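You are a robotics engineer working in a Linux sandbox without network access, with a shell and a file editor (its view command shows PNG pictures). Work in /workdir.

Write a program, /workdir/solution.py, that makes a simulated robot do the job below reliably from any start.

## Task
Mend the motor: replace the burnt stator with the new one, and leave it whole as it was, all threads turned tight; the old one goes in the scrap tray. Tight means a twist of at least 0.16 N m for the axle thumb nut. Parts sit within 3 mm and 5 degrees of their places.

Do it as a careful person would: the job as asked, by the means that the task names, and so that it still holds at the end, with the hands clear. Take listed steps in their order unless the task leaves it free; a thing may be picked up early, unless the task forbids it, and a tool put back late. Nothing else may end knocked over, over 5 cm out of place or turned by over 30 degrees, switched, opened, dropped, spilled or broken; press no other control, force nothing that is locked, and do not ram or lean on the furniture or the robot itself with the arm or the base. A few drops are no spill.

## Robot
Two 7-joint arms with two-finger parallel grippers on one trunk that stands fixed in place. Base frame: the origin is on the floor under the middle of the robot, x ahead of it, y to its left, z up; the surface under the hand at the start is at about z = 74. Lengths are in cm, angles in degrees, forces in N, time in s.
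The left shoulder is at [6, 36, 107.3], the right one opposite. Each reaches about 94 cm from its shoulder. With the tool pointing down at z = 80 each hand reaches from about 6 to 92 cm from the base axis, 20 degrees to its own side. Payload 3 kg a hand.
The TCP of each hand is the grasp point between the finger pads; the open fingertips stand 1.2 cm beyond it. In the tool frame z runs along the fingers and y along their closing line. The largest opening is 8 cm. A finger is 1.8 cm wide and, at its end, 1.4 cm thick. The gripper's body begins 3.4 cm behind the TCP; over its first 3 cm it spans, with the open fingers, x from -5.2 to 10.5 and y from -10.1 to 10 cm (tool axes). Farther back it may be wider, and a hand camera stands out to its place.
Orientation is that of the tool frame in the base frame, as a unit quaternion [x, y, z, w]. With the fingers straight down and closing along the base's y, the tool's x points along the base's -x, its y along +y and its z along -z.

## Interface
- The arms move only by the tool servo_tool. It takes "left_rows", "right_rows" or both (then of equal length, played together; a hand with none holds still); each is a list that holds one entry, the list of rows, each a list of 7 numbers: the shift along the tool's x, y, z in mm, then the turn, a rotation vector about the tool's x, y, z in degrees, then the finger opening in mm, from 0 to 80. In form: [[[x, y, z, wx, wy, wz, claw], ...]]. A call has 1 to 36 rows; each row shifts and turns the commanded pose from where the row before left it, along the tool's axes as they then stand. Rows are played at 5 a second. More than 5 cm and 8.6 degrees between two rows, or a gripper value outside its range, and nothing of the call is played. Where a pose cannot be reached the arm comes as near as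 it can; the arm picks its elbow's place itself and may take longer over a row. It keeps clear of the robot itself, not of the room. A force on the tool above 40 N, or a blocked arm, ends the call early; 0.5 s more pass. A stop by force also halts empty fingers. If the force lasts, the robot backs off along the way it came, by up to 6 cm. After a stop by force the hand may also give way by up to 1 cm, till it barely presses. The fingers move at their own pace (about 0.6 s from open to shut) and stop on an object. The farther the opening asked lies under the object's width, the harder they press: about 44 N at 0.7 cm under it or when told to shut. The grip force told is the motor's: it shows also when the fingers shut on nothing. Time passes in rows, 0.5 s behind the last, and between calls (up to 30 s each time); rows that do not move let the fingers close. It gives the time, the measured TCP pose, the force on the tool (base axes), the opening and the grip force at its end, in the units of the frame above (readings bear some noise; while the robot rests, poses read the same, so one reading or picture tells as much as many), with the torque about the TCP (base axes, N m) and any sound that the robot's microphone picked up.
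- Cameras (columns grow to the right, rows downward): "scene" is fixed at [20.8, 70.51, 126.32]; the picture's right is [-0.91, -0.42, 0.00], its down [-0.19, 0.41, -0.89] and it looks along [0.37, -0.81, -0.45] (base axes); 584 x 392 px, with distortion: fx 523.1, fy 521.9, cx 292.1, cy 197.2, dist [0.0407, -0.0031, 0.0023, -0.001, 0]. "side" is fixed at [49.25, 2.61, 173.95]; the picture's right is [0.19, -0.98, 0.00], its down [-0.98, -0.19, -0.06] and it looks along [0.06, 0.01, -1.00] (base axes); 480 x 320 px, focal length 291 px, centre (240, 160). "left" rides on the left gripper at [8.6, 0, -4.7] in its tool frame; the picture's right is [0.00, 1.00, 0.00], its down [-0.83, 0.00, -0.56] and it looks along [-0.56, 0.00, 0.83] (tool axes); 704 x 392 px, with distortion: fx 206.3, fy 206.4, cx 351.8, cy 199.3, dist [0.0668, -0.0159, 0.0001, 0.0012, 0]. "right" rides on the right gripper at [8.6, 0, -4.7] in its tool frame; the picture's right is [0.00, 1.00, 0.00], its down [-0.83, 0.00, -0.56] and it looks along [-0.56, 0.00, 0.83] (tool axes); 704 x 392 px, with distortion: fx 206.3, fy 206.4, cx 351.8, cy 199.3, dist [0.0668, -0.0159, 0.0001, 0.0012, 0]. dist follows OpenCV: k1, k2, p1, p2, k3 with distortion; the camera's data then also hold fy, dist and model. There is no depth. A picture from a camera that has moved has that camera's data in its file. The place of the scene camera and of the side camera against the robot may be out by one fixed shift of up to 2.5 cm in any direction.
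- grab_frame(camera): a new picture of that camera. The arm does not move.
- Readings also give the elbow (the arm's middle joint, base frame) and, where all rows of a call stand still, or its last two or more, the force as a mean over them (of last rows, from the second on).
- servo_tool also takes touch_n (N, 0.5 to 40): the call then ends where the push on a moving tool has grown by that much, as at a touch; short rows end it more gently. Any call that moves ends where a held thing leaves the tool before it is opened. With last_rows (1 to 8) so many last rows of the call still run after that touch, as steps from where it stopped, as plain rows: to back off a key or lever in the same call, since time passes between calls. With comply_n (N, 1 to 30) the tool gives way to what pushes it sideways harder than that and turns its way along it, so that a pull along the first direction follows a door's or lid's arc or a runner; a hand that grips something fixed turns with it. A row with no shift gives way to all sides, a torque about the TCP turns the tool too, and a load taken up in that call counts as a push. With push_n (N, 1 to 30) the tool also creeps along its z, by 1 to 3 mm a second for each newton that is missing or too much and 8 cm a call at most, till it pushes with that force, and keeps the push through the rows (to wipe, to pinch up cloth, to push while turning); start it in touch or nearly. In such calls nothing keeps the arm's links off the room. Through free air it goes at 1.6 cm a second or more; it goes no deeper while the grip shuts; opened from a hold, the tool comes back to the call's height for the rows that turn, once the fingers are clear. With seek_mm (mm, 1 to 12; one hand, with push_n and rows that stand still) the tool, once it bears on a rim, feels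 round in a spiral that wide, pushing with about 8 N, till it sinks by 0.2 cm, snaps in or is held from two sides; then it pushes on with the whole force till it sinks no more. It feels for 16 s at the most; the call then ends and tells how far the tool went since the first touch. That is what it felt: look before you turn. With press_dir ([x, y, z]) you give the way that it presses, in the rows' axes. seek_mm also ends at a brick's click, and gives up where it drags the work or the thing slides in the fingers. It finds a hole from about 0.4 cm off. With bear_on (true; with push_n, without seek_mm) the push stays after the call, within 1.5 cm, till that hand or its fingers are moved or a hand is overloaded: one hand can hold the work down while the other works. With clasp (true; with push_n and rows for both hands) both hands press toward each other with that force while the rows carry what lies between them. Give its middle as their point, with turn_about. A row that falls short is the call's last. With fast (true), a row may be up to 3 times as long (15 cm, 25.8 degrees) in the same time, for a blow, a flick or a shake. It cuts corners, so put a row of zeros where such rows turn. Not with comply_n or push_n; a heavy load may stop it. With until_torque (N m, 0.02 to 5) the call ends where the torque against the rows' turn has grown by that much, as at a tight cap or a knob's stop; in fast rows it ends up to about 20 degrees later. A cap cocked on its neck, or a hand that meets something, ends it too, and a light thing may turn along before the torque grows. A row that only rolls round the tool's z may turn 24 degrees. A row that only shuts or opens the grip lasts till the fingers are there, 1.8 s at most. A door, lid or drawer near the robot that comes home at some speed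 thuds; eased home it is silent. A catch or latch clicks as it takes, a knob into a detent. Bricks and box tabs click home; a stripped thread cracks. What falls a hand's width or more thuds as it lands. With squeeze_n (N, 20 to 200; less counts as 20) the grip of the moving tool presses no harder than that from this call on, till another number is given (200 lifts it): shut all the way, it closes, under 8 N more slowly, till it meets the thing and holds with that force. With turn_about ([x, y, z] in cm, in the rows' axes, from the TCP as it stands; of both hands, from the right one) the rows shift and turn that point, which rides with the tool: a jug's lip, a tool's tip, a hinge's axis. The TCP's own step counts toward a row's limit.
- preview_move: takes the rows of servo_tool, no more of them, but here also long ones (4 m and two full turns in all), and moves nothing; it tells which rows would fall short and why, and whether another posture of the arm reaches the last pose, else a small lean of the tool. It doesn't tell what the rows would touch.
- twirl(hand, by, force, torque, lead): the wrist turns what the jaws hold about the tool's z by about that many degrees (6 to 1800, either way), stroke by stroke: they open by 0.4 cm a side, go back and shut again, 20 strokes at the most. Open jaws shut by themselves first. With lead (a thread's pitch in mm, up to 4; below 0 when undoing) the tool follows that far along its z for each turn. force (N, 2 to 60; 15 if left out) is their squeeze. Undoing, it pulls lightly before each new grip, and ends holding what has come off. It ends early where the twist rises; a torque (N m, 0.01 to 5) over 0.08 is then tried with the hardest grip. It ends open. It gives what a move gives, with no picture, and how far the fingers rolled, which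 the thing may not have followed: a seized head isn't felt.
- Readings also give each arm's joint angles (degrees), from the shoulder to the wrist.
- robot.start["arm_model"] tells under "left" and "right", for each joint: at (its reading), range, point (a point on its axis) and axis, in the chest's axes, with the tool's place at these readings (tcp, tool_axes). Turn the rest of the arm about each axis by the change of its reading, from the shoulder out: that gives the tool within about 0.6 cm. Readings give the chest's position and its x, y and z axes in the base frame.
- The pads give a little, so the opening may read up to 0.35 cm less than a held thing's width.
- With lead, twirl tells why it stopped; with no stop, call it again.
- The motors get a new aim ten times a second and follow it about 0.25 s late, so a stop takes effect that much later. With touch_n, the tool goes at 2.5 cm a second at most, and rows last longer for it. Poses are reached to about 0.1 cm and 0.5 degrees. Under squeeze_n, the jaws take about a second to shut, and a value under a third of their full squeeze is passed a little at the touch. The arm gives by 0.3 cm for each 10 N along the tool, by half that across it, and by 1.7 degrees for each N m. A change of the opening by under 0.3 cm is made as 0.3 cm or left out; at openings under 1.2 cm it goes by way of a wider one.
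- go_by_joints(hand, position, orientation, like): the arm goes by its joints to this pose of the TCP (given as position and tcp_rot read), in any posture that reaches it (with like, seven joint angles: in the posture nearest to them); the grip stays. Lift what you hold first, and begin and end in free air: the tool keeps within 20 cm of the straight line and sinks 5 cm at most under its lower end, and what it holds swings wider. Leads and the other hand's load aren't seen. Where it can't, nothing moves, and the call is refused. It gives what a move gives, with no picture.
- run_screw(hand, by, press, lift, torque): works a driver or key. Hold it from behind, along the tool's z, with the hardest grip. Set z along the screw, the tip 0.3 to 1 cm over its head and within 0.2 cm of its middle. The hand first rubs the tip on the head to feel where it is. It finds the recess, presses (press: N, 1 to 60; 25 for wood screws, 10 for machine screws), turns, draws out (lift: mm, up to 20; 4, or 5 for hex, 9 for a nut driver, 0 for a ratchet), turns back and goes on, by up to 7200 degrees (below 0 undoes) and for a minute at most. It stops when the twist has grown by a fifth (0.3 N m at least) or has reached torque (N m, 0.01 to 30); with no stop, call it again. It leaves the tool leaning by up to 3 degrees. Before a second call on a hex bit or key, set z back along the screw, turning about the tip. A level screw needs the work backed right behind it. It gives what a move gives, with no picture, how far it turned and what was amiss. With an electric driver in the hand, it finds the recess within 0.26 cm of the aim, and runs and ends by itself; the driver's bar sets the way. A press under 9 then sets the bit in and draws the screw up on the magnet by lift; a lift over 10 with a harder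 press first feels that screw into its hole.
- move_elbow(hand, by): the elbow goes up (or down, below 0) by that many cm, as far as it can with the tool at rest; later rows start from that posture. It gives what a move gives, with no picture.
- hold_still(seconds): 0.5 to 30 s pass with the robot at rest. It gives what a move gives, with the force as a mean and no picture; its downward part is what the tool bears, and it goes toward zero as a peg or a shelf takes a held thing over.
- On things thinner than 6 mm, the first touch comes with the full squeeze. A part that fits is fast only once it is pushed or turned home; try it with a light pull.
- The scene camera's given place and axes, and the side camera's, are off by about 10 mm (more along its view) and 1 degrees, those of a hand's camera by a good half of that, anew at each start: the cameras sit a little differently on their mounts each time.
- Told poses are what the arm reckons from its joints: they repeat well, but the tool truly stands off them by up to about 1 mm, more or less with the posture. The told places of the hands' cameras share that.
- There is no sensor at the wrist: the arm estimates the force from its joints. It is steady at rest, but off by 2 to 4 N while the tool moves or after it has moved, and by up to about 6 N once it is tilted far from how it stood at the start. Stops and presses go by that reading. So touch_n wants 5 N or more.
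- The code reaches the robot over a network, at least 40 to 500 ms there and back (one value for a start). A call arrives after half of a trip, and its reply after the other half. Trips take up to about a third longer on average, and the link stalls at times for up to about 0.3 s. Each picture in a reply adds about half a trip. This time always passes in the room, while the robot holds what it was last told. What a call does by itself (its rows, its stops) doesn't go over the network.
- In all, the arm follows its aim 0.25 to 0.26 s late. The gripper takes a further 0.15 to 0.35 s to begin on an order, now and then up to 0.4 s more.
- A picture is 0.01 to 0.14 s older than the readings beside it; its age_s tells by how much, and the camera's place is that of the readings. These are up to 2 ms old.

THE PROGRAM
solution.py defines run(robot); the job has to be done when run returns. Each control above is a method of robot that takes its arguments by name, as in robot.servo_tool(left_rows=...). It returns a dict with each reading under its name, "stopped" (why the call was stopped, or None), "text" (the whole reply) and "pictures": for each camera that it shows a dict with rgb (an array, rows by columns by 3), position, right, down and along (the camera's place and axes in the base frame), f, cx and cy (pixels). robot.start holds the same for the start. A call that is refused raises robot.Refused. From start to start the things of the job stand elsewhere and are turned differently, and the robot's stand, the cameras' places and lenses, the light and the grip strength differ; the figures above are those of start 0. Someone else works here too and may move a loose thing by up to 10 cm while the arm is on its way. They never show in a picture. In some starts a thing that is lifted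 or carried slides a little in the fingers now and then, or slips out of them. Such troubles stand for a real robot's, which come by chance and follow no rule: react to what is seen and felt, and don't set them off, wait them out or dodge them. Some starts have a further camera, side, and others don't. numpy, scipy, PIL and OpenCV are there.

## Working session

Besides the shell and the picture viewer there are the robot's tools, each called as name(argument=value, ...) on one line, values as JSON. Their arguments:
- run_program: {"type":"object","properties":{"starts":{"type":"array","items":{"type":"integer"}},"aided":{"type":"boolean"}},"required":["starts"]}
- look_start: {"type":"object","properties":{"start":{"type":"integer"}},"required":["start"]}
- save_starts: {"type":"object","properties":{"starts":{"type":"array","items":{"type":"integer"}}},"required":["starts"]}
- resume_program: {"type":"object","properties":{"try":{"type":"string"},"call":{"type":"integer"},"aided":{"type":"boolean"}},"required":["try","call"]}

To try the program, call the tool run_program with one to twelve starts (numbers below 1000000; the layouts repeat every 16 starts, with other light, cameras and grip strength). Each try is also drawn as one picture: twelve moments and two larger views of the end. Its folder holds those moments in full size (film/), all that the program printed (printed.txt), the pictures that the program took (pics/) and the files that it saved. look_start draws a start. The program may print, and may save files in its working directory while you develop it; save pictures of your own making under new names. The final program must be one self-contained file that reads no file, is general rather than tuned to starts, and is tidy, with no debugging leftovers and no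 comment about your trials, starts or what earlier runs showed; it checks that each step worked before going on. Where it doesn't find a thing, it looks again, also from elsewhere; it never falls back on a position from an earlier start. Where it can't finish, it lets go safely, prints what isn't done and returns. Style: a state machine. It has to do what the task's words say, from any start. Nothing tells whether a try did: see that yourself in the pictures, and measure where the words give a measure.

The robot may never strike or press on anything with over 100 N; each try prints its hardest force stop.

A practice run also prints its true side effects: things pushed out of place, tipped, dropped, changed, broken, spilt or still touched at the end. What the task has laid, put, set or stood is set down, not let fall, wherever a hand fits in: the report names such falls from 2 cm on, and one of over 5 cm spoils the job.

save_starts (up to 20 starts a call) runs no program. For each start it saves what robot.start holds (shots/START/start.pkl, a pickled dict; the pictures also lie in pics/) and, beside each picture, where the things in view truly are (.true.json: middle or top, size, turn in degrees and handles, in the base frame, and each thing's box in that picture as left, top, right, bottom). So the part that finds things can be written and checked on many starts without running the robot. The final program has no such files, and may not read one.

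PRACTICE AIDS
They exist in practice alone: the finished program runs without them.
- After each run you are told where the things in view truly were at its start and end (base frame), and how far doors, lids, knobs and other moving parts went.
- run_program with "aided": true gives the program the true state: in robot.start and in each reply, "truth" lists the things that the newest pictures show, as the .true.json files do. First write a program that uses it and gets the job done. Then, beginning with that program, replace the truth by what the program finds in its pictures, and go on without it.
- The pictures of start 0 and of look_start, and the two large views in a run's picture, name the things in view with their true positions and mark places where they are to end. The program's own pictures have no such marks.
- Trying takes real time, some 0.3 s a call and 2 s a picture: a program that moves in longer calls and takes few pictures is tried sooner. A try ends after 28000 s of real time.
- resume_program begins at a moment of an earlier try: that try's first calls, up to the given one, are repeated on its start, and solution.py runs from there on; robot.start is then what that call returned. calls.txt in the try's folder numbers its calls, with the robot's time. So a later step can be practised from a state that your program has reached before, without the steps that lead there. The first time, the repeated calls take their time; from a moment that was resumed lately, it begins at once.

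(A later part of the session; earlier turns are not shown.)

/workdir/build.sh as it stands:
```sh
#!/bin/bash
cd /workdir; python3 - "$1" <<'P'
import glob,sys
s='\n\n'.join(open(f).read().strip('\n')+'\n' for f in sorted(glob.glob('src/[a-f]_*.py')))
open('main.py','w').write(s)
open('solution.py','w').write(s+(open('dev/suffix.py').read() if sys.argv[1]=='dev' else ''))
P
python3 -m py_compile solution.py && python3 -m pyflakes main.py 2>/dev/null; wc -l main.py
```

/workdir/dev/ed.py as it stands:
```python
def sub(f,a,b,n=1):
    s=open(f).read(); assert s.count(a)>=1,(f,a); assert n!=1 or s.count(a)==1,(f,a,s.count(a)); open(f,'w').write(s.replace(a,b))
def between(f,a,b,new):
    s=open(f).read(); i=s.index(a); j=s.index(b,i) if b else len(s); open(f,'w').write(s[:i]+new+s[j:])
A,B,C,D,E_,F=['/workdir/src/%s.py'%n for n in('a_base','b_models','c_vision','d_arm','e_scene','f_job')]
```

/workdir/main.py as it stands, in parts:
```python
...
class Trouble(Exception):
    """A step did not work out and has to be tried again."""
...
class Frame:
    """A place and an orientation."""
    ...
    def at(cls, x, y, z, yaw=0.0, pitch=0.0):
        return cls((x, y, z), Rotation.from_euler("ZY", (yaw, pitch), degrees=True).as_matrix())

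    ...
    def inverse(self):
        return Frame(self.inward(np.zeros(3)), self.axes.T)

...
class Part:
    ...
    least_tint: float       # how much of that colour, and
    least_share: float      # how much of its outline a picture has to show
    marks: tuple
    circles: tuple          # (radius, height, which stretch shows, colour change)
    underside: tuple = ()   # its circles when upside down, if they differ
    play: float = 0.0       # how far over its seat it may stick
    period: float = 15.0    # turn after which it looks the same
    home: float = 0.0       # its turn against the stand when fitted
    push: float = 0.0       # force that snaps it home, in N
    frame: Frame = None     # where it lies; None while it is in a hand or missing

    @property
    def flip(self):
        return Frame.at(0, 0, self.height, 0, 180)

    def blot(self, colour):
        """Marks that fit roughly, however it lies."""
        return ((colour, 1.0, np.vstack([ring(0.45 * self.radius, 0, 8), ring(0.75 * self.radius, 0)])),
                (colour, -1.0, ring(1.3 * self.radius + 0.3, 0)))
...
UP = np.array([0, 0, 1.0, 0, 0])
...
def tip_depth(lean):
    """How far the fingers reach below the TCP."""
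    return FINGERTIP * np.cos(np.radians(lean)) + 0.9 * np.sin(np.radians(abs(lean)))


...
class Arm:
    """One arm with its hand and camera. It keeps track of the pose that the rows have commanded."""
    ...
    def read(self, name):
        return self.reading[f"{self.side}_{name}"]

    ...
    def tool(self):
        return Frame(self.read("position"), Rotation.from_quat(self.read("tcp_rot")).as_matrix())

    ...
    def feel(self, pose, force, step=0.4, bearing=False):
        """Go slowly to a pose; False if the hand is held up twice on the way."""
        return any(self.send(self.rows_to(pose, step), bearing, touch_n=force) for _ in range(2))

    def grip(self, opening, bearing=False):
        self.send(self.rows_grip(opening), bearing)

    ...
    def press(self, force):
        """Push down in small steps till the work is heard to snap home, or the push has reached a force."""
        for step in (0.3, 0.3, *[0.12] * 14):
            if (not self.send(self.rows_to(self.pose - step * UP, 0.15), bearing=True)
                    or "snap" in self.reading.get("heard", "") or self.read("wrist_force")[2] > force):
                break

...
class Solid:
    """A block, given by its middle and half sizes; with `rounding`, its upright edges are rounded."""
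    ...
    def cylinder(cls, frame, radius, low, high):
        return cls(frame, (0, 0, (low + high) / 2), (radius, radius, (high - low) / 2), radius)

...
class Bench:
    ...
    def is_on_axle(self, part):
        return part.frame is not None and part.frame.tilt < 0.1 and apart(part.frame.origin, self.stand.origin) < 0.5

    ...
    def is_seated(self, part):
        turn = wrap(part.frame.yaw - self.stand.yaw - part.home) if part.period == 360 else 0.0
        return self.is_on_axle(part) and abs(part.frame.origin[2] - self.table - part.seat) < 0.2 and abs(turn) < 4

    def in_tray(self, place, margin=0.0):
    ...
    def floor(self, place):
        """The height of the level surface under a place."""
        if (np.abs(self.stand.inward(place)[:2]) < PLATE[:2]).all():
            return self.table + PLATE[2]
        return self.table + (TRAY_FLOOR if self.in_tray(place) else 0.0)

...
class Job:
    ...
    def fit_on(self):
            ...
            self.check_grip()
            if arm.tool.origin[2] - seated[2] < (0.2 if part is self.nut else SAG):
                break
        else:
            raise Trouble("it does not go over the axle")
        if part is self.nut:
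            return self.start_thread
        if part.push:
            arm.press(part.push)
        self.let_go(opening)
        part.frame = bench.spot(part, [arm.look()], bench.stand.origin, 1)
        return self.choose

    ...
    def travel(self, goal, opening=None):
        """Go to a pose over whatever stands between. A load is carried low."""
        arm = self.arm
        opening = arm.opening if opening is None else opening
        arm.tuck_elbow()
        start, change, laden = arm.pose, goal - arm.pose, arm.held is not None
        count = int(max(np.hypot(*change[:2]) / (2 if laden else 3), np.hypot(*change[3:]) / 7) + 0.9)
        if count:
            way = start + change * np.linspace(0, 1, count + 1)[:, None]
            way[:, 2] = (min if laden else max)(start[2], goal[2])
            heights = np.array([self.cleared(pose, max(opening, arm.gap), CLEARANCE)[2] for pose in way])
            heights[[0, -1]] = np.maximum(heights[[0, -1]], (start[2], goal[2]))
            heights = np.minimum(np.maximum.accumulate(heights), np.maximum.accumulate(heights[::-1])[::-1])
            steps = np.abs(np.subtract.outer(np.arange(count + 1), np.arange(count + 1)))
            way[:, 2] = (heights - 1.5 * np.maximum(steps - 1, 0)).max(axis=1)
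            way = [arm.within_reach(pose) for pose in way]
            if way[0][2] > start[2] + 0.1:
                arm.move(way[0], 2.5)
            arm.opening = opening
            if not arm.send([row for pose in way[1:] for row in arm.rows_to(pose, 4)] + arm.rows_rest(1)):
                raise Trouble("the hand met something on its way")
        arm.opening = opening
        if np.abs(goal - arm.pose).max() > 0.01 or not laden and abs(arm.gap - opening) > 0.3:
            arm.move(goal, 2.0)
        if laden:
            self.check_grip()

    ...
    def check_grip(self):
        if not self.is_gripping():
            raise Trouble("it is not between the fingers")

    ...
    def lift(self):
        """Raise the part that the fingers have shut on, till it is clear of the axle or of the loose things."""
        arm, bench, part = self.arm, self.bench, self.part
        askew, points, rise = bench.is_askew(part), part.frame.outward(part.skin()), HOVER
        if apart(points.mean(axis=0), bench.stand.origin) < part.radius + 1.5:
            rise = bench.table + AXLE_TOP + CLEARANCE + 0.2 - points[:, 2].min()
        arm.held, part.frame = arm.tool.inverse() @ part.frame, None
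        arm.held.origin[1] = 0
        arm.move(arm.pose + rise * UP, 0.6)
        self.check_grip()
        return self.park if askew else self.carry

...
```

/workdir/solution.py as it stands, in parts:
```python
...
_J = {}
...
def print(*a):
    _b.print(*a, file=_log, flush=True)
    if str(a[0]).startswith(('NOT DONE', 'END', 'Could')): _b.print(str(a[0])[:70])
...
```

run_program(starts=[217,219,221,222,223,224,225,226,227,228,229,233], aided=true)

```text
start 217: the program ran to its end; ended at 536 s after 307 calls; force stops 0; side effects: none; picture: runs/050_start217/film.png
truly, at the start (base frame, cm): new stator middle [58.4, -15.5, 74.7], turned 78.0 degrees; brass collar middle [50.5, -11.0, 81.5], turned -90.0 degrees; motor bell middle [50.5, -11.0, 79.9], turned -90.0 degrees; axle thumb nut middle [50.5, -11.0, 82.6], turned -90.0 degrees; burnt stator middle [50.5, -11.0, 79.5], turned -90.0 degrees; scrap tray top [52.0, 13.0, 74.4], turned -90.0 degrees; scrap tray middle [52.0, 13.0, 75.5], turned -90.0 degrees; leaflet middle [79.7, -10.0, 87.3], turned -103.0 degrees
truly, at the end (base frame, cm): new stator middle [50.5, -11.0, 79.5], turned -92.0 degrees; brass collar middle [50.5, -11.0, 81.5], turned -90.0 degrees; motor bell middle [50.5, -11.0, 79.9], turned -91.0 degrees; axle thumb nut middle [50.5, -11.0, 82.6], turned -77.0 degrees; burnt stator middle [51.9, 13.0, 75.1], turned -60.0 degrees; scrap tray top [52.0, 13.0, 74.4], turned -90.0 degrees; scrap tray middle [52.0, 13.0, 75.5], turned -90.0 degrees
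END calls 307 t 536 cpu 23

start 219: the program ran to its end; ended at 710 s after 348 calls; force stops 0; side effects: none; picture: runs/050_start219/film.png
truly, at the start (base frame, cm): new stator middle [69.6, -23.2, 74.7], turned -4.0 degrees; brass collar middle [75.5, -6.0, 81.5], turned -90.0 degrees; motor bell middle [75.5, -6.0, 79.9], turned -90.0 degrees; axle thumb nut middle [75.5, -6.0, 82.6], turned -90.0 degrees; burnt stator middle [75.5, -6.0, 79.5], turned -90.0 degrees; scrap tray top [77.0, 18.0, 74.4], turned -90.0 degrees; scrap tray middle [77.0, 18.0, 75.5], turned -90.0 degrees
truly, at the end (base frame, cm): new stator middle [75.5, -6.0, 79.5], turned -91.0 degrees; brass collar middle [75.5, -6.1, 81.5], turned -90.0 degrees; motor bell middle [75.5, -6.0, 79.9], turned -92.0 degrees; axle thumb nut middle [75.5, -6.0, 82.6], turned -80.0 degrees; burnt stator middle [77.0, 17.7, 75.1], turned -120.0 degrees; scrap tray top [77.0, 18.0, 74.4], turned -90.0 degrees
END calls 348 t 710 cpu 39

start 221: the program ran to its end; ended at 692 s after 338 calls; force stops 0; side effects: none; picture: runs/050_start221/film.png
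truly, at the start (base frame, cm): new stator middle [81.1, -25.2, 74.7], turned -98.0 degrees; brass collar middle [75.5, -6.0, 81.5], turned -90.0 degrees; motor bell middle [75.5, -6.0, 79.9], turned -90.0 degrees; axle thumb nut middle [75.5, -6.0, 82.6], turned -90.0 degrees; burnt stator middle [75.5, -6.0, 79.5], turned -90.0 degrees; scrap tray top [77.0, 18.0, 74.4], turned -90.0 degrees; scrap tray middle [77.0, 18.0, 75.5], turned -90.0 degrees
truly, at the end (base frame, cm): new stator middle [75.5, -6.0, 79.5], turned -92.0 degrees; brass collar middle [75.5, -6.0, 81.5], turned -90.0 degrees; motor bell middle [75.5, -6.0, 79.9], turned -89.0 degrees; axle thumb nut middle [75.5, -6.0, 82.6], turned -80.0 degrees; burnt stator middle [77.0, 17.8, 75.1], turned -120.0 degrees; scrap tray top [77.0, 18.0, 74.4], turned -90.0 degrees
END calls 338 t 692 cpu 38

start 222: the program ran to its end; ended at 768 s after 374 calls; force stops 0; side effects: none; picture: runs/050_start222/film.png
truly, at the start (base frame, cm): new stator middle [68.3, -17.2, 74.7], turned 171.0 degrees; brass collar middle [75.5, -11.0, 81.5], turned -90.0 degrees; motor bell middle [75.5, -11.0, 79.9], turned -90.0 degrees; axle thumb nut middle [75.5, -11.0, 82.6], turned -90.0 degrees; burnt stator middle [75.5, -11.0, 79.5], turned -90.0 degrees; scrap tray top [77.0, 13.0, 74.4], turned -90.0 degrees; scrap tray middle [77.0, 13.0, 75.5], turned -90.0 degrees
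truly, at the end (base frame, cm): new stator middle [75.5, -11.0, 79.5], turned -91.0 degrees; brass collar middle [75.5, -11.0, 81.5], turned -90.0 degrees; motor bell middle [75.5, -11.0, 79.9], turned -91.0 degrees; axle thumb nut middle [75.5, -11.0, 82.6], turned 3.0 degrees; burnt stator middle [77.0, 13.0, 75.1], turned -121.0 degrees; scrap tray top [77.0, 13.0, 74.4], turned -90.0 degrees
END calls 374 t 768 cpu 61

start 223: the program ran to its end; ended at 645 s after 318 calls; force stops 0; side effects: none; picture: runs/050_start223/film.png
truly, at the start (base frame, cm): new stator middle [70.4, -36.4, 74.7], turned 102.0 degrees; brass collar middle [75.5, -11.0, 81.5], turned -90.0 degrees; motor bell middle [75.5, -11.0, 79.9], turned -90.0 degrees; axle thumb nut middle [75.5, -11.0, 82.6], turned -90.0 degrees; burnt stator middle [75.5, -11.0, 79.5], turned -90.0 degrees; scrap tray top [77.0, 13.0, 74.4], turned -90.0 degrees; scrap tray middle [77.0, 13.0, 75.5], turned -90.0 degrees
truly, at the end (base frame, cm): new stator middle [75.5, -11.0, 79.5], turned -90.0 degrees; motor bell middle [75.5, -11.0, 79.9], turned -91.0 degrees; axle thumb nut middle [75.5, -11.0, 82.6], turned -82.0 degrees; burnt stator middle [76.9, 12.8, 75.1], turned -90.0 degrees; scrap tray top [77.0, 13.0, 74.4], turned -90.0 degrees
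END calls 318 t 644 cpu 37

start 224: the program ran to its end; ended at 659 s after 360 calls; force stops 0; side effects: none; picture: runs/050_start224/film.png
truly, at the start (base frame, cm): new stator middle [47.9, -11.1, 74.7], turned 106.0 degrees; brass collar middle [65.5, -1.0, 81.5], turned -90.0 degrees; motor bell middle [65.5, -1.0, 79.9], turned -90.0 degrees; axle thumb nut middle [65.5, -1.0, 82.6], turned -90.0 degrees; burnt stator middle [65.5, -1.0, 79.5], turned -90.0 degrees; scrap tray top [67.0, 23.0, 74.4], turned -90.0 degrees; scrap tray middle [67.0, 23.0, 75.5], turned -90.0 degrees
truly, at the end (base frame, cm): new stator middle [65.5, -1.0, 79.5], turned -90.0 degrees; brass collar middle [65.5, -1.1, 81.5], turned -90.0 degrees; motor bell middle [65.5, -1.0, 79.9], turned -89.0 degrees; axle thumb nut middle [65.5, -1.0, 82.6], turned -78.0 degrees; burnt stator middle [67.1, 22.9, 75.1], turned -60.0 degrees; scrap tray top [67.0, 23.0, 74.4], turned -90.0 degrees
END calls 360 t 659 cpu 29

start 225: the program ran to its end; ended at 627 s after 354 calls; force stops 0; side effects: none; picture: runs/050_start225/film.png
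truly, at the start (base frame, cm): new stator middle [56.7, -10.9, 74.7], turned -9.0 degrees; brass collar middle [70.5, -6.0, 81.5], turned -90.0 degrees; motor bell middle [70.5, -6.0, 79.9], turned -90.0 degrees; axle thumb nut middle [70.5, -6.0, 82.6], turned -90.0 degrees; burnt stator middle [70.5, -6.0, 79.5], turned -90.0 degrees; scrap tray top [72.0, 18.0, 74.4], turned -90.0 degrees; scrap tray middle [72.0, 18.0, 75.5], turned -90.0 degrees
truly, at the end (base frame, cm): new stator middle [70.5, -6.0, 79.5], turned -91.0 degrees; brass collar middle [70.5, -6.0, 81.5], turned -88.0 degrees; motor bell middle [70.5, -6.0, 79.9], turned -89.0 degrees; axle thumb nut middle [70.5, -6.0, 82.6], turned -80.0 degrees; burnt stator middle [71.9, 17.8, 75.1], turned -61.0 degrees; scrap tray top [72.0, 18.0, 74.4], turned -90.0 degrees
END calls 354 t 627 cpu 34

start 226: the program ran to its end; ended at 752 s after 356 calls; force stops 0; side effects: none; picture: runs/050_start226/film.png
truly, at the start (base frame, cm): new stator middle [61.5, -16.5, 74.7], turned 129.0 degrees; brass collar middle [70.5, -16.0, 81.5], turned -90.0 degrees; motor bell middle [70.5, -16.0, 79.9], turned -90.0 degrees; axle thumb nut middle [70.5, -16.0, 82.6], turned -90.0 degrees; burnt stator middle [70.5, -16.0, 79.5], turned -90.0 degrees; scrap tray top [72.0, 8.0, 74.4], turned -90.0 degrees; scrap tray middle [72.0, 8.0, 75.5], turned -90.0 degrees
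truly, at the end (base frame, cm): new stator middle [70.5, -16.0, 79.5], turned -91.0 degrees; brass collar middle [70.5, -16.1, 81.5], turned -107.0 degrees; motor bell middle [70.5, -16.0, 79.9], turned -91.0 degrees; axle thumb nut middle [70.5, -16.0, 82.6], turned -83.0 degrees; burnt stator middle [70.6, 7.9, 75.1], turned -90.0 degrees; scrap tray top [72.0, 8.0, 74.4], turned -90.0 degrees
END calls 356 t 752 cpu 48

start 227: the program ran to its end; ended at 544 s after 309 calls; force stops 0; side effects: none; picture: runs/050_start227/film.png
truly, at the start (base frame, cm): new stator middle [70.8, -28.1, 74.7], turned 105.0 degrees; brass collar middle [65.5, -11.0, 81.5], turned -90.0 degrees; motor bell middle [65.5, -11.0, 79.9], turned -90.0 degrees; axle thumb nut middle [65.5, -11.0, 82.6], turned -90.0 degrees; burnt stator middle [65.5, -11.0, 79.5], turned -90.0 degrees; scrap tray top [67.0, 13.0, 74.4], turned -90.0 degrees; scrap tray middle [67.0, 13.0, 75.5], turned -90.0 degrees
truly, at the end (base frame, cm): new stator middle [65.5, -11.0, 79.5], turned -89.0 degrees; brass collar middle [65.5, -11.0, 81.5], turned -90.0 degrees; motor bell middle [65.5, -11.0, 79.9], turned -88.0 degrees; axle thumb nut middle [65.5, -11.0, 82.6], turned -81.0 degrees; burnt stator middle [67.1, 12.8, 75.1], turned -60.0 degrees; scrap tray top [67.0, 13.0, 74.4], turned -90.0 degrees
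END calls 309 t 544 cpu 26

start 228: the program ran to its end; ended at 613 s after 287 calls; force stops 0; side effects: none; picture: runs/050_start228/film.png
truly, at the start (base frame, cm): new stator middle [62.0, 1.8, 74.7], turned 91.0 degrees; brass collar middle [65.5, -11.0, 81.5], turned -90.0 degrees; motor bell middle [65.5, -11.0, 79.9], turned -90.0 degrees; axle thumb nut middle [65.5, -11.0, 82.6], turned -90.0 degrees; burnt stator middle [65.5, -11.0, 79.5], turned -90.0 degrees; scrap tray top [67.0, 13.0, 74.4], turned -90.0 degrees; scrap tray middle [67.0, 13.0, 75.5], turned -90.0 degrees; leaflet middle [84.2, -21.7, 87.3], turned -88.0 degrees
truly, at the end (base frame, cm): new stator middle [65.5, -11.0, 79.5], turned -89.0 degrees; brass collar middle [65.5, -11.0, 81.5], turned -90.0 degrees; motor bell middle [65.5, -11.0, 79.9], turned -89.0 degrees; axle thumb nut middle [65.5, -11.0, 82.6], turned -82.0 degrees; burnt stator middle [67.0, 12.9, 75.1], turned -60.0 degrees; scrap tray top [67.0, 13.0, 74.4], turned -90.0 degrees
END calls 287 t 612 cpu 24

start 229: the program ran to its end; ended at 592 s after 298 calls; force stops 0; side effects: none; picture: runs/050_start229/film.png
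truly, at the start (base frame, cm): new stator middle [55.6, -14.8, 74.7], turned 10.0 degrees; brass collar middle [70.5, -1.0, 81.5], turned -90.0 degrees; motor bell middle [70.5, -1.0, 79.9], turned -90.0 degrees; axle thumb nut middle [70.5, -1.0, 82.6], turned -90.0 degrees; burnt stator middle [70.5, -1.0, 79.5], turned -90.0 degrees; scrap tray top [72.0, 23.0, 74.4], turned -90.0 degrees; scrap tray middle [72.0, 23.0, 75.5], turned -90.0 degrees
truly, at the end (base frame, cm): new stator middle [70.5, -1.0, 79.5], turned -91.0 degrees; brass collar middle [70.5, -1.0, 81.5], turned -90.0 degrees; motor bell middle [70.5, -1.0, 79.9], turned -89.0 degrees; axle thumb nut middle [70.5, -1.0, 82.6], turned -79.0 degrees; burnt stator middle [72.0, 22.9, 75.1], turned -120.0 degrees; scrap tray top [72.0, 23.0, 74.4], turned -90.0 degrees
END calls 298 t 592 cpu 25

start 233: the program ran to its end; ended at 581 s after 283 calls; force stops 0; side effects: none; picture: runs/050_start233/film.png
truly, at the start (base frame, cm): new stator middle [58.4, -15.4, 74.7], turned 78.0 degrees; brass collar middle [50.5, -11.0, 81.5], turned -90.0 degrees; motor bell middle [50.5, -11.0, 79.9], turned -90.0 degrees; axle thumb nut middle [50.5, -11.0, 82.6], turned -90.0 degrees; burnt stator middle [50.5, -11.0, 79.5], turned -90.0 degrees; scrap tray top [52.0, 13.0, 74.4], turned -90.0 degrees; scrap tray middle [52.0, 13.0, 75.5], turned -90.0 degrees; leaflet middle [79.7, -9.9, 87.3], turned -103.0 degrees
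truly, at the end (base frame, cm): new stator middle [50.5, -11.0, 79.5], turned -90.0 degrees; brass collar middle [50.5, -11.0, 81.5], turned -90.0 degrees; motor bell middle [50.5, -11.0, 79.9], turned -89.0 degrees; axle thumb nut middle [50.5, -11.0, 82.6], turned -77.0 degrees; burnt stator middle [52.0, 12.9, 75.1], turned -61.0 degrees; scrap tray top [52.0, 13.0, 74.4], turned -90.0 degrees; scrap tray middle [52.0, 13.0, 75.5], turned -90.0 degrees
END calls 283 t 581 cpu 22
```

```bash
cd /workdir; grep -h "Setback" runs/050_*/log.txt | sort | uniq -c; for d in runs/050_*; do echo "${d:9} $(grep -c snap $d/log.txt) stops:$(grep 'turn stopped' $d/log.txt | awk '{printf "%s ",$4}') resists:$(grep -c resists $d/log.txt) $(grep -B2 'resists True' $d/log.txt | grep step | sed -e 's/ *step//' | tr '\n' '|')"; done
```

```text
      2 Setback in 'fit_on' (collar): it slipped from the fingers
      1 Setback in 'park' (thumb nut): it slipped from the fingers
      2 Setback in 'pick' (bell): it slipped from the fingers
start217 1 stops:7.90  resists:2  M 0.45 gap 2.54 F 22| M 0.39 gap 2.65 F 26|
start219 1 stops:8.05  resists:3  M 0.44 gap 2.59 F 25| M 0.31 gap 2.66 F 39|
start221 1 stops:7.93 7.90  resists:2  M 0.21 gap 2.52 F 42| M 0.75 gap 2.62 F 43|
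start222 1 stops:8.37  resists:2  M 0.61 gap 2.55 F 36| M 0.63 gap 2.65 F 36|
start223 1 stops:7.90  resists:1  M 0.37 gap 2.56 F 28| M 0.30 gap 2.66 F 31|
start224 1 stops: resists:2  M 0.47 gap 2.57 F 37| M 0.35 gap 2.67 F 40|
start225 1 stops:7.90  resists:2  M -0.07 gap 2.55 F 22| M 0.26 gap 2.64 F 26|
start226 1 stops: resists:1  M 0.21 gap 2.55 F 32| M 0.44 gap 2.62 F 35|
start227 1 stops:7.90  resists:2  M 0.43 gap 2.65 F 33| M 0.29 gap 2.70 F 34|
start228 1 stops:7.90  resists:1  M 0.51 gap 2.52 F 44| M 0.53 gap 2.62 F 46|
start229 1 stops: resists:1  M 0.58 gap 2.57 F 30| M 0.52 gap 2.66 F 33|
start233 1 stops: resists:1  M 0.70 gap 2.57 F 31| M 0.45 gap 2.67 F 34|
```

```bash
cd /workdir; python3 - <<'P'
exec(open('dev/ed.py').read())
sub(F, '''        arm = self.arm
        unsupported = arm.feel(pose + 1.1 * UP, 6) and arm.feel(pose - 0.9 * UP, 5, 0.14, bearing=True)
        self.check_grip()
        if unsupported or arm.tool.origin[2] > pose[2] + 1.4:
            self.bench.clutter.append(Solid.cylinder(Frame.at(*pose[:2], self.bench.table), 3, 0, 2.5))
''', '''        """Lower the hand till the part or the fingertips touch, and let go if that is about where they should."""
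        arm, bench = self.arm, self.bench
        under_tips = pose[2] - tip_depth(pose[4]) - bench.floor(pose[:3])
        unsupported = arm.feel(pose + 1.1 * UP, 6) and arm.feel(pose - (under_tips + 0.9) * UP, 5, 0.14, bearing=True)
        self.check_grip()
        if unsupported or arm.tool.origin[2] > pose[2] + 1.4:
            bench.clutter.append(Solid.cylinder(Frame.at(*pose[:2], bench.table), 3, 0, 2.5))
''')
P
./build.sh dev; awk 'length>120' main.py; cp -r src tmp/src_051; cat dev/toss4.py; cat dev/toss4.py >> solution.py
```

```text
1702 main.py

# ======== slip harness: recovery test ========
import random
MOST_STEPS, MOST_SETBACKS = 400, 25
_send = Arm.send
def send(self, rows, bearing=False, **options):
    job = _J['job']
    if self.held is None or bearing or options or len(rows) < 4 or _J.get('slips', 0) >= 4 or _J['state'] in ('recover', 'start_thread'):
        return _send(self, rows, bearing, **options)
    rnd = _J.setdefault('rnd', random.Random(int(self.shoulder[2] * 1e4 + job.bench.stand.origin[0] * 1e5)))
    if rnd.random() > 0.016 * len(rows): return _send(self, rows, bearing, **options)
    _J['slips'] = _J.get('slips', 0) + 1
    k = rnd.randrange(0, len(rows) - 2); wide = 10 * min(8, self.gap + 1.0)
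    print('TOSS', job.part.name, 'row', k, 'of', len(rows))
    rows = (rows[:k] + [r[:6] + [wide] for r in rows[k:k + 5]])[:34] + [[0.0] * 6 + [wide]] * 2
    _send(self, rows, True); self.take_reading_as_aim(); self.opening = wide / 10
    raise Trouble('tossed')
Arm.send = send
```

run_program(starts=[240,241,242,244,245,246,247,249,250,251,252,296], aided=true)

```text
start 240: the program ran to its end; ended at 971 s after 440 calls; force stops 0; side effects: none; picture: runs/051_start240/film.png
truly, at the start (base frame, cm): new stator middle [47.9, -11.1, 74.7], turned 106.0 degrees; brass collar middle [65.5, -1.0, 81.5], turned -90.0 degrees; motor bell middle [65.5, -1.0, 79.9], turned -90.0 degrees; axle thumb nut middle [65.5, -1.0, 82.6], turned -90.0 degrees; burnt stator middle [65.5, -1.0, 79.5], turned -90.0 degrees; scrap tray top [67.0, 23.0, 74.4], turned -90.0 degrees; scrap tray middle [67.0, 23.0, 75.5], turned -90.0 degrees
truly, at the end (base frame, cm): new stator middle [65.5, -1.0, 79.5], turned -90.0 degrees; brass collar middle [65.5, -1.0, 81.5], turned 91.0 degrees; motor bell middle [65.5, -1.0, 79.9], turned -89.0 degrees; axle thumb nut middle [65.5, -1.0, 82.6], turned -77.0 degrees; burnt stator middle [67.0, 23.0, 75.1], turned -60.0 degrees; scrap tray top [67.0, 23.0, 74.4], turned -90.0 degrees
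END calls 440 t 971 cpu 73

start 241: the program ran to its end; ended at 730 s after 372 calls; force stops 0; side effects: none; picture: runs/051_start241/film.png
truly, at the start (base frame, cm): new stator middle [56.7, -10.9, 74.7], turned -9.0 degrees; brass collar middle [70.5, -6.0, 81.5], turned -90.0 degrees; motor bell middle [70.5, -6.0, 79.9], turned -90.0 degrees; axle thumb nut middle [70.5, -6.0, 82.6], turned -90.0 degrees; burnt stator middle [70.5, -6.0, 79.5], turned -90.0 degrees; scrap tray top [72.0, 18.0, 74.4], turned -90.0 degrees; scrap tray middle [72.0, 18.0, 75.5], turned -90.0 degrees; leaflet middle [94.4, 0.3, 87.3], turned -99.0 degrees
truly, at the end (base frame, cm): new stator middle [70.5, -6.0, 79.5], turned -91.0 degrees; brass collar middle [70.5, -6.0, 81.5], turned -90.0 degrees; motor bell middle [70.5, -6.0, 79.9], turned -92.0 degrees; axle thumb nut middle [70.5, -6.0, 82.6], turned -8.0 degrees; burnt stator middle [72.1, 17.9, 75.1], turned -61.0 degrees; scrap tray top [72.0, 18.0, 74.4], turned -90.0 degrees
END calls 372 t 730 cpu 40

start 242: the program ran to its end; ended at 614 s after 323 calls; force stops 0; side effects: none; picture: runs/051_start242/film.png
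truly, at the start (base frame, cm): new stator middle [61.5, -16.5, 74.7], turned 129.0 degrees; brass collar middle [70.5, -16.0, 81.5], turned -90.0 degrees; motor bell middle [70.5, -16.0, 79.9], turned -90.0 degrees; axle thumb nut middle [70.5, -16.0, 82.6], turned -90.0 degrees; burnt stator middle [70.5, -16.0, 79.5], turned -90.0 degrees; scrap tray top [72.0, 8.0, 74.4], turned -90.0 degrees; scrap tray middle [72.0, 8.0, 75.5], turned -90.0 degrees
truly, at the end (base frame, cm): new stator middle [70.5, -16.0, 79.5], turned -91.0 degrees; brass collar middle [70.5, -16.0, 81.5], turned -162.0 degrees; motor bell middle [70.5, -16.0, 79.9], turned -102.0 degrees; axle thumb nut middle [70.5, -16.0, 82.6], turned -60.0 degrees; burnt stator middle [70.5, 7.8, 75.1], turned -90.0 degrees; scrap tray top [72.0, 8.0, 74.4], turned -90.0 degrees
END calls 323 t 614 cpu 46

start 244: the program ran to its end; ended at 865 s after 413 calls; force stops 0; side effects: none; picture: runs/051_start244/film.png
truly, at the start (base frame, cm): new stator middle [62.0, 1.8, 74.7], turned 91.0 degrees; brass collar middle [65.5, -11.0, 81.5], turned -90.0 degrees; motor bell middle [65.5, -11.0, 79.9], turned -90.0 degrees; axle thumb nut middle [65.5, -11.0, 82.6], turned -90.0 degrees; burnt stator middle [65.5, -11.0, 79.5], turned -90.0 degrees; scrap tray top [67.0, 13.0, 74.4], turned -90.0 degrees; scrap tray middle [67.0, 13.0, 75.5], turned -90.0 degrees
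truly, at the end (base frame, cm): new stator middle [65.5, -11.0, 79.5], turned -90.0 degrees; brass collar middle [65.5, -11.0, 81.5], turned -91.0 degrees; motor bell middle [65.5, -11.0, 79.9], turned -91.0 degrees; axle thumb nut middle [65.5, -11.0, 82.6], turned -82.0 degrees; burnt stator middle [67.1, 13.6, 75.1], turned -96.0 degrees; scrap tray top [67.0, 13.7, 74.4], turned -90.0 degrees
END calls 413 t 865 cpu 117

start 245: the program ran to its end; ended at 712 s after 362 calls; force stops 0; side effects: none; picture: runs/051_start245/film.png
truly, at the start (base frame, cm): new stator middle [55.6, -14.8, 74.7], turned 10.0 degrees; brass collar middle [70.5, -1.0, 81.5], turned -90.0 degrees; motor bell middle [70.5, -1.0, 79.9], turned -90.0 degrees; axle thumb nut middle [70.5, -1.0, 82.6], turned -90.0 degrees; burnt stator middle [70.5, -1.0, 79.5], turned -90.0 degrees; scrap tray top [72.0, 23.0, 74.4], turned -90.0 degrees; scrap tray middle [72.0, 23.0, 75.5], turned -90.0 degrees
truly, at the end (base frame, cm): new stator middle [70.5, -1.0, 79.5], turned -91.0 degrees; brass collar middle [70.5, -1.0, 81.5], turned -90.0 degrees; motor bell middle [70.5, -1.0, 79.9], turned -91.0 degrees; axle thumb nut middle [70.5, -1.0, 82.6], turned -53.0 degrees; burnt stator middle [72.0, 22.9, 75.1], turned -90.0 degrees; scrap tray top [72.0, 23.0, 74.4], turned -90.0 degrees
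END calls 362 t 712 cpu 53

start 246: the program ran to its end; ended at 923 s after 428 calls; force stops 0; side effects: none; picture: runs/051_start246/film.png
truly, at the start (base frame, cm): new stator middle [86.0, -23.5, 74.7], turned 30.0 degrees; brass collar middle [75.5, -6.0, 81.5], turned -90.0 degrees; motor bell middle [75.5, -6.0, 79.9], turned -90.0 degrees; axle thumb nut middle [75.5, -6.0, 82.6], turned -90.0 degrees; burnt stator middle [75.5, -6.0, 79.5], turned -90.0 degrees; scrap tray top [77.0, 18.0, 74.4], turned -90.0 degrees; scrap tray middle [77.0, 18.0, 75.5], turned -90.0 degrees
truly, at the end (base frame, cm): new stator middle [75.5, -6.0, 79.5], turned -93.0 degrees; brass collar middle [75.5, -6.0, 81.5], turned -90.0 degrees; motor bell middle [75.5, -6.0, 79.9], turned -149.0 degrees; axle thumb nut middle [75.5, -6.0, 82.6], turned -81.0 degrees; burnt stator middle [76.9, 17.7, 75.1], turned -81.0 degrees; scrap tray top [77.0, 18.0, 74.4], turned -90.0 degrees
END calls 428 t 923 cpu 72

start 247: the program ran to its end; ended at 706 s after 320 calls; force stops 0; side effects: none; picture: runs/051_start247/film.png
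truly, at the start (base frame, cm): new stator middle [65.2, -14.4, 74.7], turned -60.0 degrees; brass collar middle [75.5, -1.0, 81.5], turned -90.0 degrees; motor bell middle [75.5, -1.0, 79.9], turned -90.0 degrees; axle thumb nut middle [75.5, -1.0, 82.6], turned -90.0 degrees; burnt stator middle [75.5, -1.0, 79.5], turned -90.0 degrees; scrap tray top [77.0, 23.0, 74.4], turned -90.0 degrees; scrap tray middle [77.0, 23.0, 75.5], turned -90.0 degrees
truly, at the end (base frame, cm): new stator middle [75.5, -1.0, 79.5], turned -89.0 degrees; brass collar middle [75.5, -1.1, 81.5], turned -89.0 degrees; motor bell middle [75.5, -1.0, 79.9], turned -89.0 degrees; axle thumb nut middle [75.5, -1.0, 82.6], turned -79.0 degrees; burnt stator middle [76.9, 22.9, 75.1], turned -60.0 degrees; scrap tray top [77.0, 23.0, 74.4], turned -90.0 degrees
END calls 320 t 706 cpu 28

start 249: the program ran to its end; ended at 743 s after 374 calls; force stops 0; side effects: none; picture: runs/051_start249/film.png
truly, at the start (base frame, cm): new stator middle [58.4, -15.5, 74.7], turned 78.0 degrees; brass collar middle [50.5, -11.0, 81.5], turned -90.0 degrees; motor bell middle [50.5, -11.0, 79.9], turned -90.0 degrees; axle thumb nut middle [50.5, -11.0, 82.6], turned -90.0 degrees; burnt stator middle [50.5, -11.0, 79.5], turned -90.0 degrees; scrap tray top [52.0, 13.0, 74.4], turned -90.0 degrees; scrap tray middle [52.0, 13.0, 75.5], turned -90.0 degrees; leaflet middle [79.7, -10.0, 87.3], turned -103.0 degrees
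truly, at the end (base frame, cm): new stator middle [50.5, -11.0, 79.5], turned -90.0 degrees; brass collar middle [50.5, -11.0, 81.5], turned 123.0 degrees; motor bell middle [50.5, -11.0, 79.9], turned -89.0 degrees; axle thumb nut middle [50.5, -11.0, 82.6], turned 168.0 degrees; burnt stator middle [52.0, 12.9, 75.1], turned 30.0 degrees; scrap tray top [52.0, 13.4, 74.4], turned -90.0 degrees; scrap tray middle [52.0, 13.4, 75.5], turned -90.0 degrees
END calls 374 t 742 cpu 67

start 250: the program ran to its end; ended at 717 s after 398 calls; force stops 0; side effects: none; picture: runs/051_start250/film.png
truly, at the start (base frame, cm): new stator middle [66.3, -18.0, 74.7], turned 164.0 degrees; brass collar middle [75.5, 4.0, 81.5], turned -90.0 degrees; motor bell middle [75.5, 4.0, 79.9], turned -90.0 degrees; axle thumb nut middle [75.5, 4.0, 82.6], turned -90.0 degrees; burnt stator middle [75.5, 4.0, 79.5], turned -90.0 degrees; scrap tray top [65.4, 4.5, 74.4], turned 89.0 degrees; scrap tray middle [65.4, 4.5, 75.5], turned 89.0 degrees; leaflet middle [95.7, -2.8, 87.3], turned -73.0 degrees
truly, at the end (base frame, cm): new stator middle [75.5, 4.0, 79.5], turned -91.0 degrees; brass collar middle [75.5, 4.0, 81.5], turned -97.0 degrees; motor bell middle [75.5, 4.0, 79.9], turned -88.0 degrees; axle thumb nut middle [75.5, 4.0, 82.6], turned -75.0 degrees; burnt stator middle [65.5, 4.6, 75.1], turned -60.0 degrees; scrap tray top [65.4, 4.5, 74.4], turned 89.0 degrees
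END calls 398 t 717 cpu 59

start 251: the program ran to its end; ended at 700 s after 337 calls; force stops 0; side effects: none; picture: runs/051_start251/film.png
truly, at the start (base frame, cm): new stator middle [69.6, -23.2, 74.7], turned -4.0 degrees; brass collar middle [75.5, -6.0, 81.5], turned -90.0 degrees; motor bell middle [75.5, -6.0, 79.9], turned -90.0 degrees; axle thumb nut middle [75.5, -6.0, 82.6], turned -90.0 degrees; burnt stator middle [75.5, -6.0, 79.5], turned -90.0 degrees; scrap tray top [77.0, 18.0, 74.4], turned -90.0 degrees; scrap tray middle [77.0, 18.0, 75.5], turned -90.0 degrees
truly, at the end (base frame, cm): new stator middle [75.5, -6.0, 79.5], turned -90.0 degrees; brass collar middle [75.5, -6.0, 81.5], turned -90.0 degrees; motor bell middle [75.5, -6.0, 79.9], turned -91.0 degrees; axle thumb nut middle [75.5, -6.0, 82.6], turned -47.0 degrees; burnt stator middle [76.9, 18.0, 75.1], turned -120.0 degrees; scrap tray top [77.0, 18.0, 74.4], turned -90.0 degrees
END calls 337 t 700 cpu 51

start 252: the program ran to its end; ended at 865 s after 436 calls; force stops 0; side effects: none; picture: runs/051_start252/film.png
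truly, at the start (base frame, cm): new stator middle [62.4, -28.9, 74.7], turned -126.0 degrees; brass collar middle [80.5, -11.0, 81.5], turned -90.0 degrees; motor bell middle [80.5, -11.0, 79.9], turned -90.0 degrees; axle thumb nut middle [80.5, -11.0, 82.6], turned -90.0 degrees; burnt stator middle [80.5, -11.0, 79.5], turned -90.0 degrees; scrap tray top [82.0, 13.0, 74.4], turned -90.0 degrees; scrap tray middle [82.0, 13.0, 75.5], turned -90.0 degrees
truly, at the end (base frame, cm): new stator middle [80.5, -11.0, 79.5], turned -91.0 degrees; brass collar middle [80.5, -11.0, 81.5], turned -90.0 degrees; motor bell middle [80.5, -11.0, 79.9], turned -92.0 degrees; axle thumb nut middle [80.5, -11.0, 82.6], turned -61.0 degrees; burnt stator middle [80.5, 13.0, 75.1], turned -91.0 degrees; scrap tray top [82.0, 13.0, 74.4], turned -90.0 degrees
END calls 436 t 865 cpu 67

start 296: the program ran to its end; ended at 851 s after 405 calls; force stops 0; side effects: none; picture: runs/051_start296/film.png
truly, at the start (base frame, cm): new stator middle [83.8, -2.7, 74.7], turned -94.0 degrees; brass collar middle [75.5, -1.0, 81.5], turned -90.0 degrees; motor bell middle [75.5, -1.0, 79.9], turned -90.0 degrees; axle thumb nut middle [75.5, -1.0, 82.6], turned -90.0 degrees; burnt stator middle [75.5, -1.0, 79.5], turned -90.0 degrees; scrap tray top [77.0, 23.0, 74.4], turned -90.0 degrees; scrap tray middle [77.0, 23.0, 75.5], turned -90.0 degrees
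truly, at the end (base frame, cm): new stator middle [75.5, -1.0, 79.5], turned -90.0 degrees; brass collar middle [75.5, -1.0, 81.5], turned -74.0 degrees; motor bell middle [75.5, -1.0, 79.9], turned -91.0 degrees; axle thumb nut middle [75.5, -1.0, 82.6], turned -80.0 degrees; burnt stator middle [77.1, 22.9, 75.1], turned -60.0 degrees; scrap tray top [77.0, 23.0, 74.4], turned -90.0 degrees
END calls 405 t 850 cpu 68
```

```bash
cd /workdir; grep -h "Setback" runs/051_*/log.txt | sed -e 's/.*): //' | sort | uniq -c; sed -n '/fit_on bell/,/pick collar/p' runs/051_start242/log.txt | cut -c1-170; grep -c snap runs/051_*/log.txt | cut -d: -f2 | tr '\n' ' '
```

```text
     39 tossed
[198 t369] fit_on bell
   load v201 True [0.02 0.   1.65] -> [ 0.05 -0.    1.65] turn 0.1 [ 70.45 -16.06  84.36] y29.7 t0 T ([70.5, -16.1], 84.3, -90.0, 0) stand d [0.03 0.  ] 0.84 yaw -15 gap 
TOSS bell row 0 of 4
Setback in 'fit_on' (bell): tossed
[202 t375] recover bell
[203 t376] find bell
   spot v216 bell [ 70.47 -16.04  78.87] y28.3 t0 T ([70.5, -16.0], 78.8, -95.0, 0)
   identify v216 bell at [ 70.54 -16.03  81.34] -> [ 70.47 -16.04  78.87] y28.3 t0 T ([70.5, -16.0], 78.8, -95.0, 0)
[216 t398] pick collar
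1 1 1 1 1 1 1 1 1 1 1 1 
```

```bash
cd /workdir; python3 - <<'P'
exec(open('dev/ed.py').read())
sub(B, '''    push: float = 0.0       # force that snaps it home, in N
''', '''    push: float = 0.0       # force that snaps it home, in N
    pushed: bool = False    # whether it has had that push since it was last lifted
''')
sub(E_, '''        return self.is_on_axle(part) and abs(part.frame.origin[2] - self.table - part.seat) < 0.2 and abs(turn) < 4
''', '''        rise = part.frame.origin[2] - self.table - part.seat
        return self.is_on_axle(part) and abs(rise) < 0.2 and abs(turn) < 4 and (part.pushed or not part.push)
''')
sub(F, '''            arm.press(part.push)
''', '''            arm.press(part.push)
            part.pushed = True
''')
sub(F, '''        arm.held, part.frame = arm.tool.inverse() @ part.frame, None
''', '''        arm.held, part.frame, part.pushed = arm.tool.inverse() @ part.frame, None, False
''')
P
./build.sh dev; awk 'length>120' main.py; cat >> solution.py <<'E'

# ======== test: the bell is let fall onto the axle once ========
_settle = Arm.settle
def settle(self, pose):
    _settle(self, pose)
    if _J['state'] == 'fit_on' and _J['job'].part.name == 'bell' and not _J.get('done'):
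        _J['done'] = 1; self.grip(7, True); print('TOSS bell')
        raise Trouble('tossed')
Arm.settle = settle
E
```

```text
1705 main.py
```

run_program(starts=[242,253], aided=true)

```text
start 242: the program ran to its end; ended at 622 s after 340 calls; force stops 0; side effects: none; picture: runs/052_start242/film.png
truly, at the start (base frame, cm): new stator middle [61.5, -16.5, 74.7], turned 129.0 degrees; brass collar middle [70.5, -16.0, 81.5], turned -90.0 degrees; motor bell middle [70.5, -16.0, 79.9], turned -90.0 degrees; axle thumb nut middle [70.5, -16.0, 82.6], turned -90.0 degrees; burnt stator middle [70.5, -16.0, 79.5], turned -90.0 degrees; scrap tray top [72.0, 8.0, 74.4], turned -90.0 degrees; scrap tray middle [72.0, 8.0, 75.5], turned -90.0 degrees
truly, at the end (base frame, cm): new stator middle [70.5, -16.0, 79.5], turned -91.0 degrees; brass collar middle [70.5, -16.0, 81.5], turned -91.0 degrees; motor bell middle [70.5, -16.0, 79.9], turned -93.0 degrees; axle thumb nut middle [70.5, -16.0, 82.6], turned -84.0 degrees; burnt stator middle [70.5, 7.9, 75.1], turned -90.0 degrees; scrap tray top [72.0, 8.0, 74.4], turned -90.0 degrees
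END calls 340 t 622 cpu 30

start 253: the program ran to its end; ended at 720 s after 351 calls; force stops 0; side effects: lm bell on the floor; picture: runs/052_start253/film.png
truly, at the start (base frame, cm): new stator middle [81.1, -25.2, 74.7], turned -98.0 degrees; brass collar middle [75.5, -6.0, 81.5], turned -90.0 degrees; motor bell middle [75.5, -6.0, 79.9], turned -90.0 degrees; axle thumb nut middle [75.5, -6.0, 82.6], turned -90.0 degrees; burnt stator middle [75.5, -6.0, 79.5], turned -90.0 degrees; scrap tray top [77.0, 18.0, 74.4], turned -90.0 degrees; scrap tray middle [77.0, 18.0, 75.5], turned -90.0 degrees
truly, at the end (base frame, cm): new stator middle [81.1, -25.2, 74.7], turned -98.0 degrees; brass collar middle [64.5, 0.5, 74.4], turned -76.0 degrees; motor bell middle [11.1, -23.8, 2.8], turned 178.0 degrees; axle thumb nut middle [60.3, -5.2, 74.6], turned 95.0 degrees; burnt stator middle [75.5, -6.0, 79.5], turned -90.0 degrees; scrap tray top [77.0, 18.0, 74.4], turned -90.0 degrees
NOT DONE:
END calls 351 t 720 cpu 42
```

```bash
cd /workdir; sed -n '/fit_on bell/,/pick collar/p' runs/052_start242/log.txt | cut -c1-150; echo; sed -n '5,34p' runs/052_start253/log.txt | cut -c1-170
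```

```text
[174 t327] fit_on bell
   load v177 True [-0.02  0.    1.68] -> [-0.05 -0.02  1.68] turn 0.3 [ 70.49 -15.99  84.34] y29.8 t0 T ([70.5, -16.0], 84.3, -90.0, 0) stand d [ 0.04
TOSS bell
Setback in 'fit_on' (bell): tossed
[179 t334] recover bell
[180 t336] find bell
   spot v193 bell [ 70.46 -16.    78.86] y32.0 t0 T ([70.5, -16.0], 78.8, -91.0, 0)
   identify v193 bell at [ 70.44 -16.    81.34] -> [ 70.46 -16.    78.86] y32.0 t0 T ([70.5, -16.0], 78.8, -91.0, 0)
[193 t357] pick bell
   grasp [ 70.46 -16.    80.56 -12.97   0.  ] 7.6 right
[199 t377] fit_on bell
   load v202 True [-0.01  0.    1.7 ] -> [-0.02 -0.03  1.7 ] turn 2.4 [ 70.51 -16.07  84.32] y27.7 t0 T ([70.5, -16.1], 84.3, -93.0, 0) stand d [ 0.03
   press seek [ 70.45 -16.    80.57] under 4.83 ['ch: [-0.06, -0.04, 0.02]']
      [216]  ['heard: snap']
   press 30 [-8.0, -2.4, 22.6] [ 70.47 -16.02  80.44] under 4.70 []
   release F [-8.0, -2.4, 22.6] aim-tool -1.19 tips 5.12 fit_on bell 
   spot v220 bell [ 70.48 -16.01  78.73] y23.3 t0 T ([70.5, -16.0], 78.7, -93.0, 0)
[220 t405] pick collar

[22 t44] find new stator
   spot v035 new stator [ 81.03 -25.25  74.  ] y171.7 t0 T ([81.1, -25.2], 74.0, -98.0, 0)
   identify v035 new stator at [ 80.9  -25.26  75.3 ] -> [ 81.03 -25.25  74.  ] y171.7 t0 T ([81.1, -25.2], 74.0, -98.0, 0)
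[35 t70] unscrew thumb nut
   threaded False h 8.65
[87 t183] park thumb nut
   parking [61.52 -6.06 75.47  0.    0.  ] 4.52
   release F [-0.5, -1.9, 0.5] aim-tool 0.00 tips 0.17 park thumb nut stopped
   spot v096 thumb nut [61.54 -6.09 74.  ] y-113.0 t0 T ([61.5, -6.1], 74.0, 157.0, 0)
[96 t200] pick collar
   grasp [ 75.5   -6.06  82.4  -22.48   0.  ] 3.62 right
[102 t211] park collar
   parking [59.5   3.94 75.38  0.   -0.02] 3.62
      [103] stopped in row 9 (right hand): the held thing left the tool; the commanded pose is now the measured one 
Setback in 'park' (collar): it slipped from the fingers
[103 t214] recover collar
[104 t216] find collar
   spot v114 collar [64.51  0.48 74.  ] y0.0 t0 T ([64.5, 0.5], 74.0, -76.0, 0)
   identify v114 collar at [64.54  0.45 74.5 ] -> [64.51  0.48 74.  ] y0.0 t0 T ([64.5, 0.5], 74.0, -76.0, 0)
[114 t231] pick bell
   grasp [ 75.5   -6.06  80.4  -14.98   0.  ] 7.6 right
      [123]  ['heard: pop']
[123 t249] park bell
   parking [ 59.56 -18.06  75.75   0.    -0.34] 7.6
      [125] stopped in row 4 (right hand): the held thing left the tool; the commanded pose is now the measured one 
Setback in 'park' (bell): it slipped from the fingers
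[125 t252] recover bell
      [126]  ['heard: thud, thud']
[126 t253] find bell
   spot v138 bell None T ([11.3, -23.8], -1.1, 177.0, 90)
```

```bash
cd /workdir; ./build.sh final; cp -r src tmp/src_053; cp solution.py tmp/final_053.py; cmp solution.py main.py; awk 'length>120' solution.py; python3 dev/unused.py; grep -n -i -E "open\(|pickle|truth|start [0-9]|TOSS|debug|_J\b" solution.py; tail -4 solution.py
```

```text
1705 main.py
unused def run


def run(robot):
    Job(robot).work()
```

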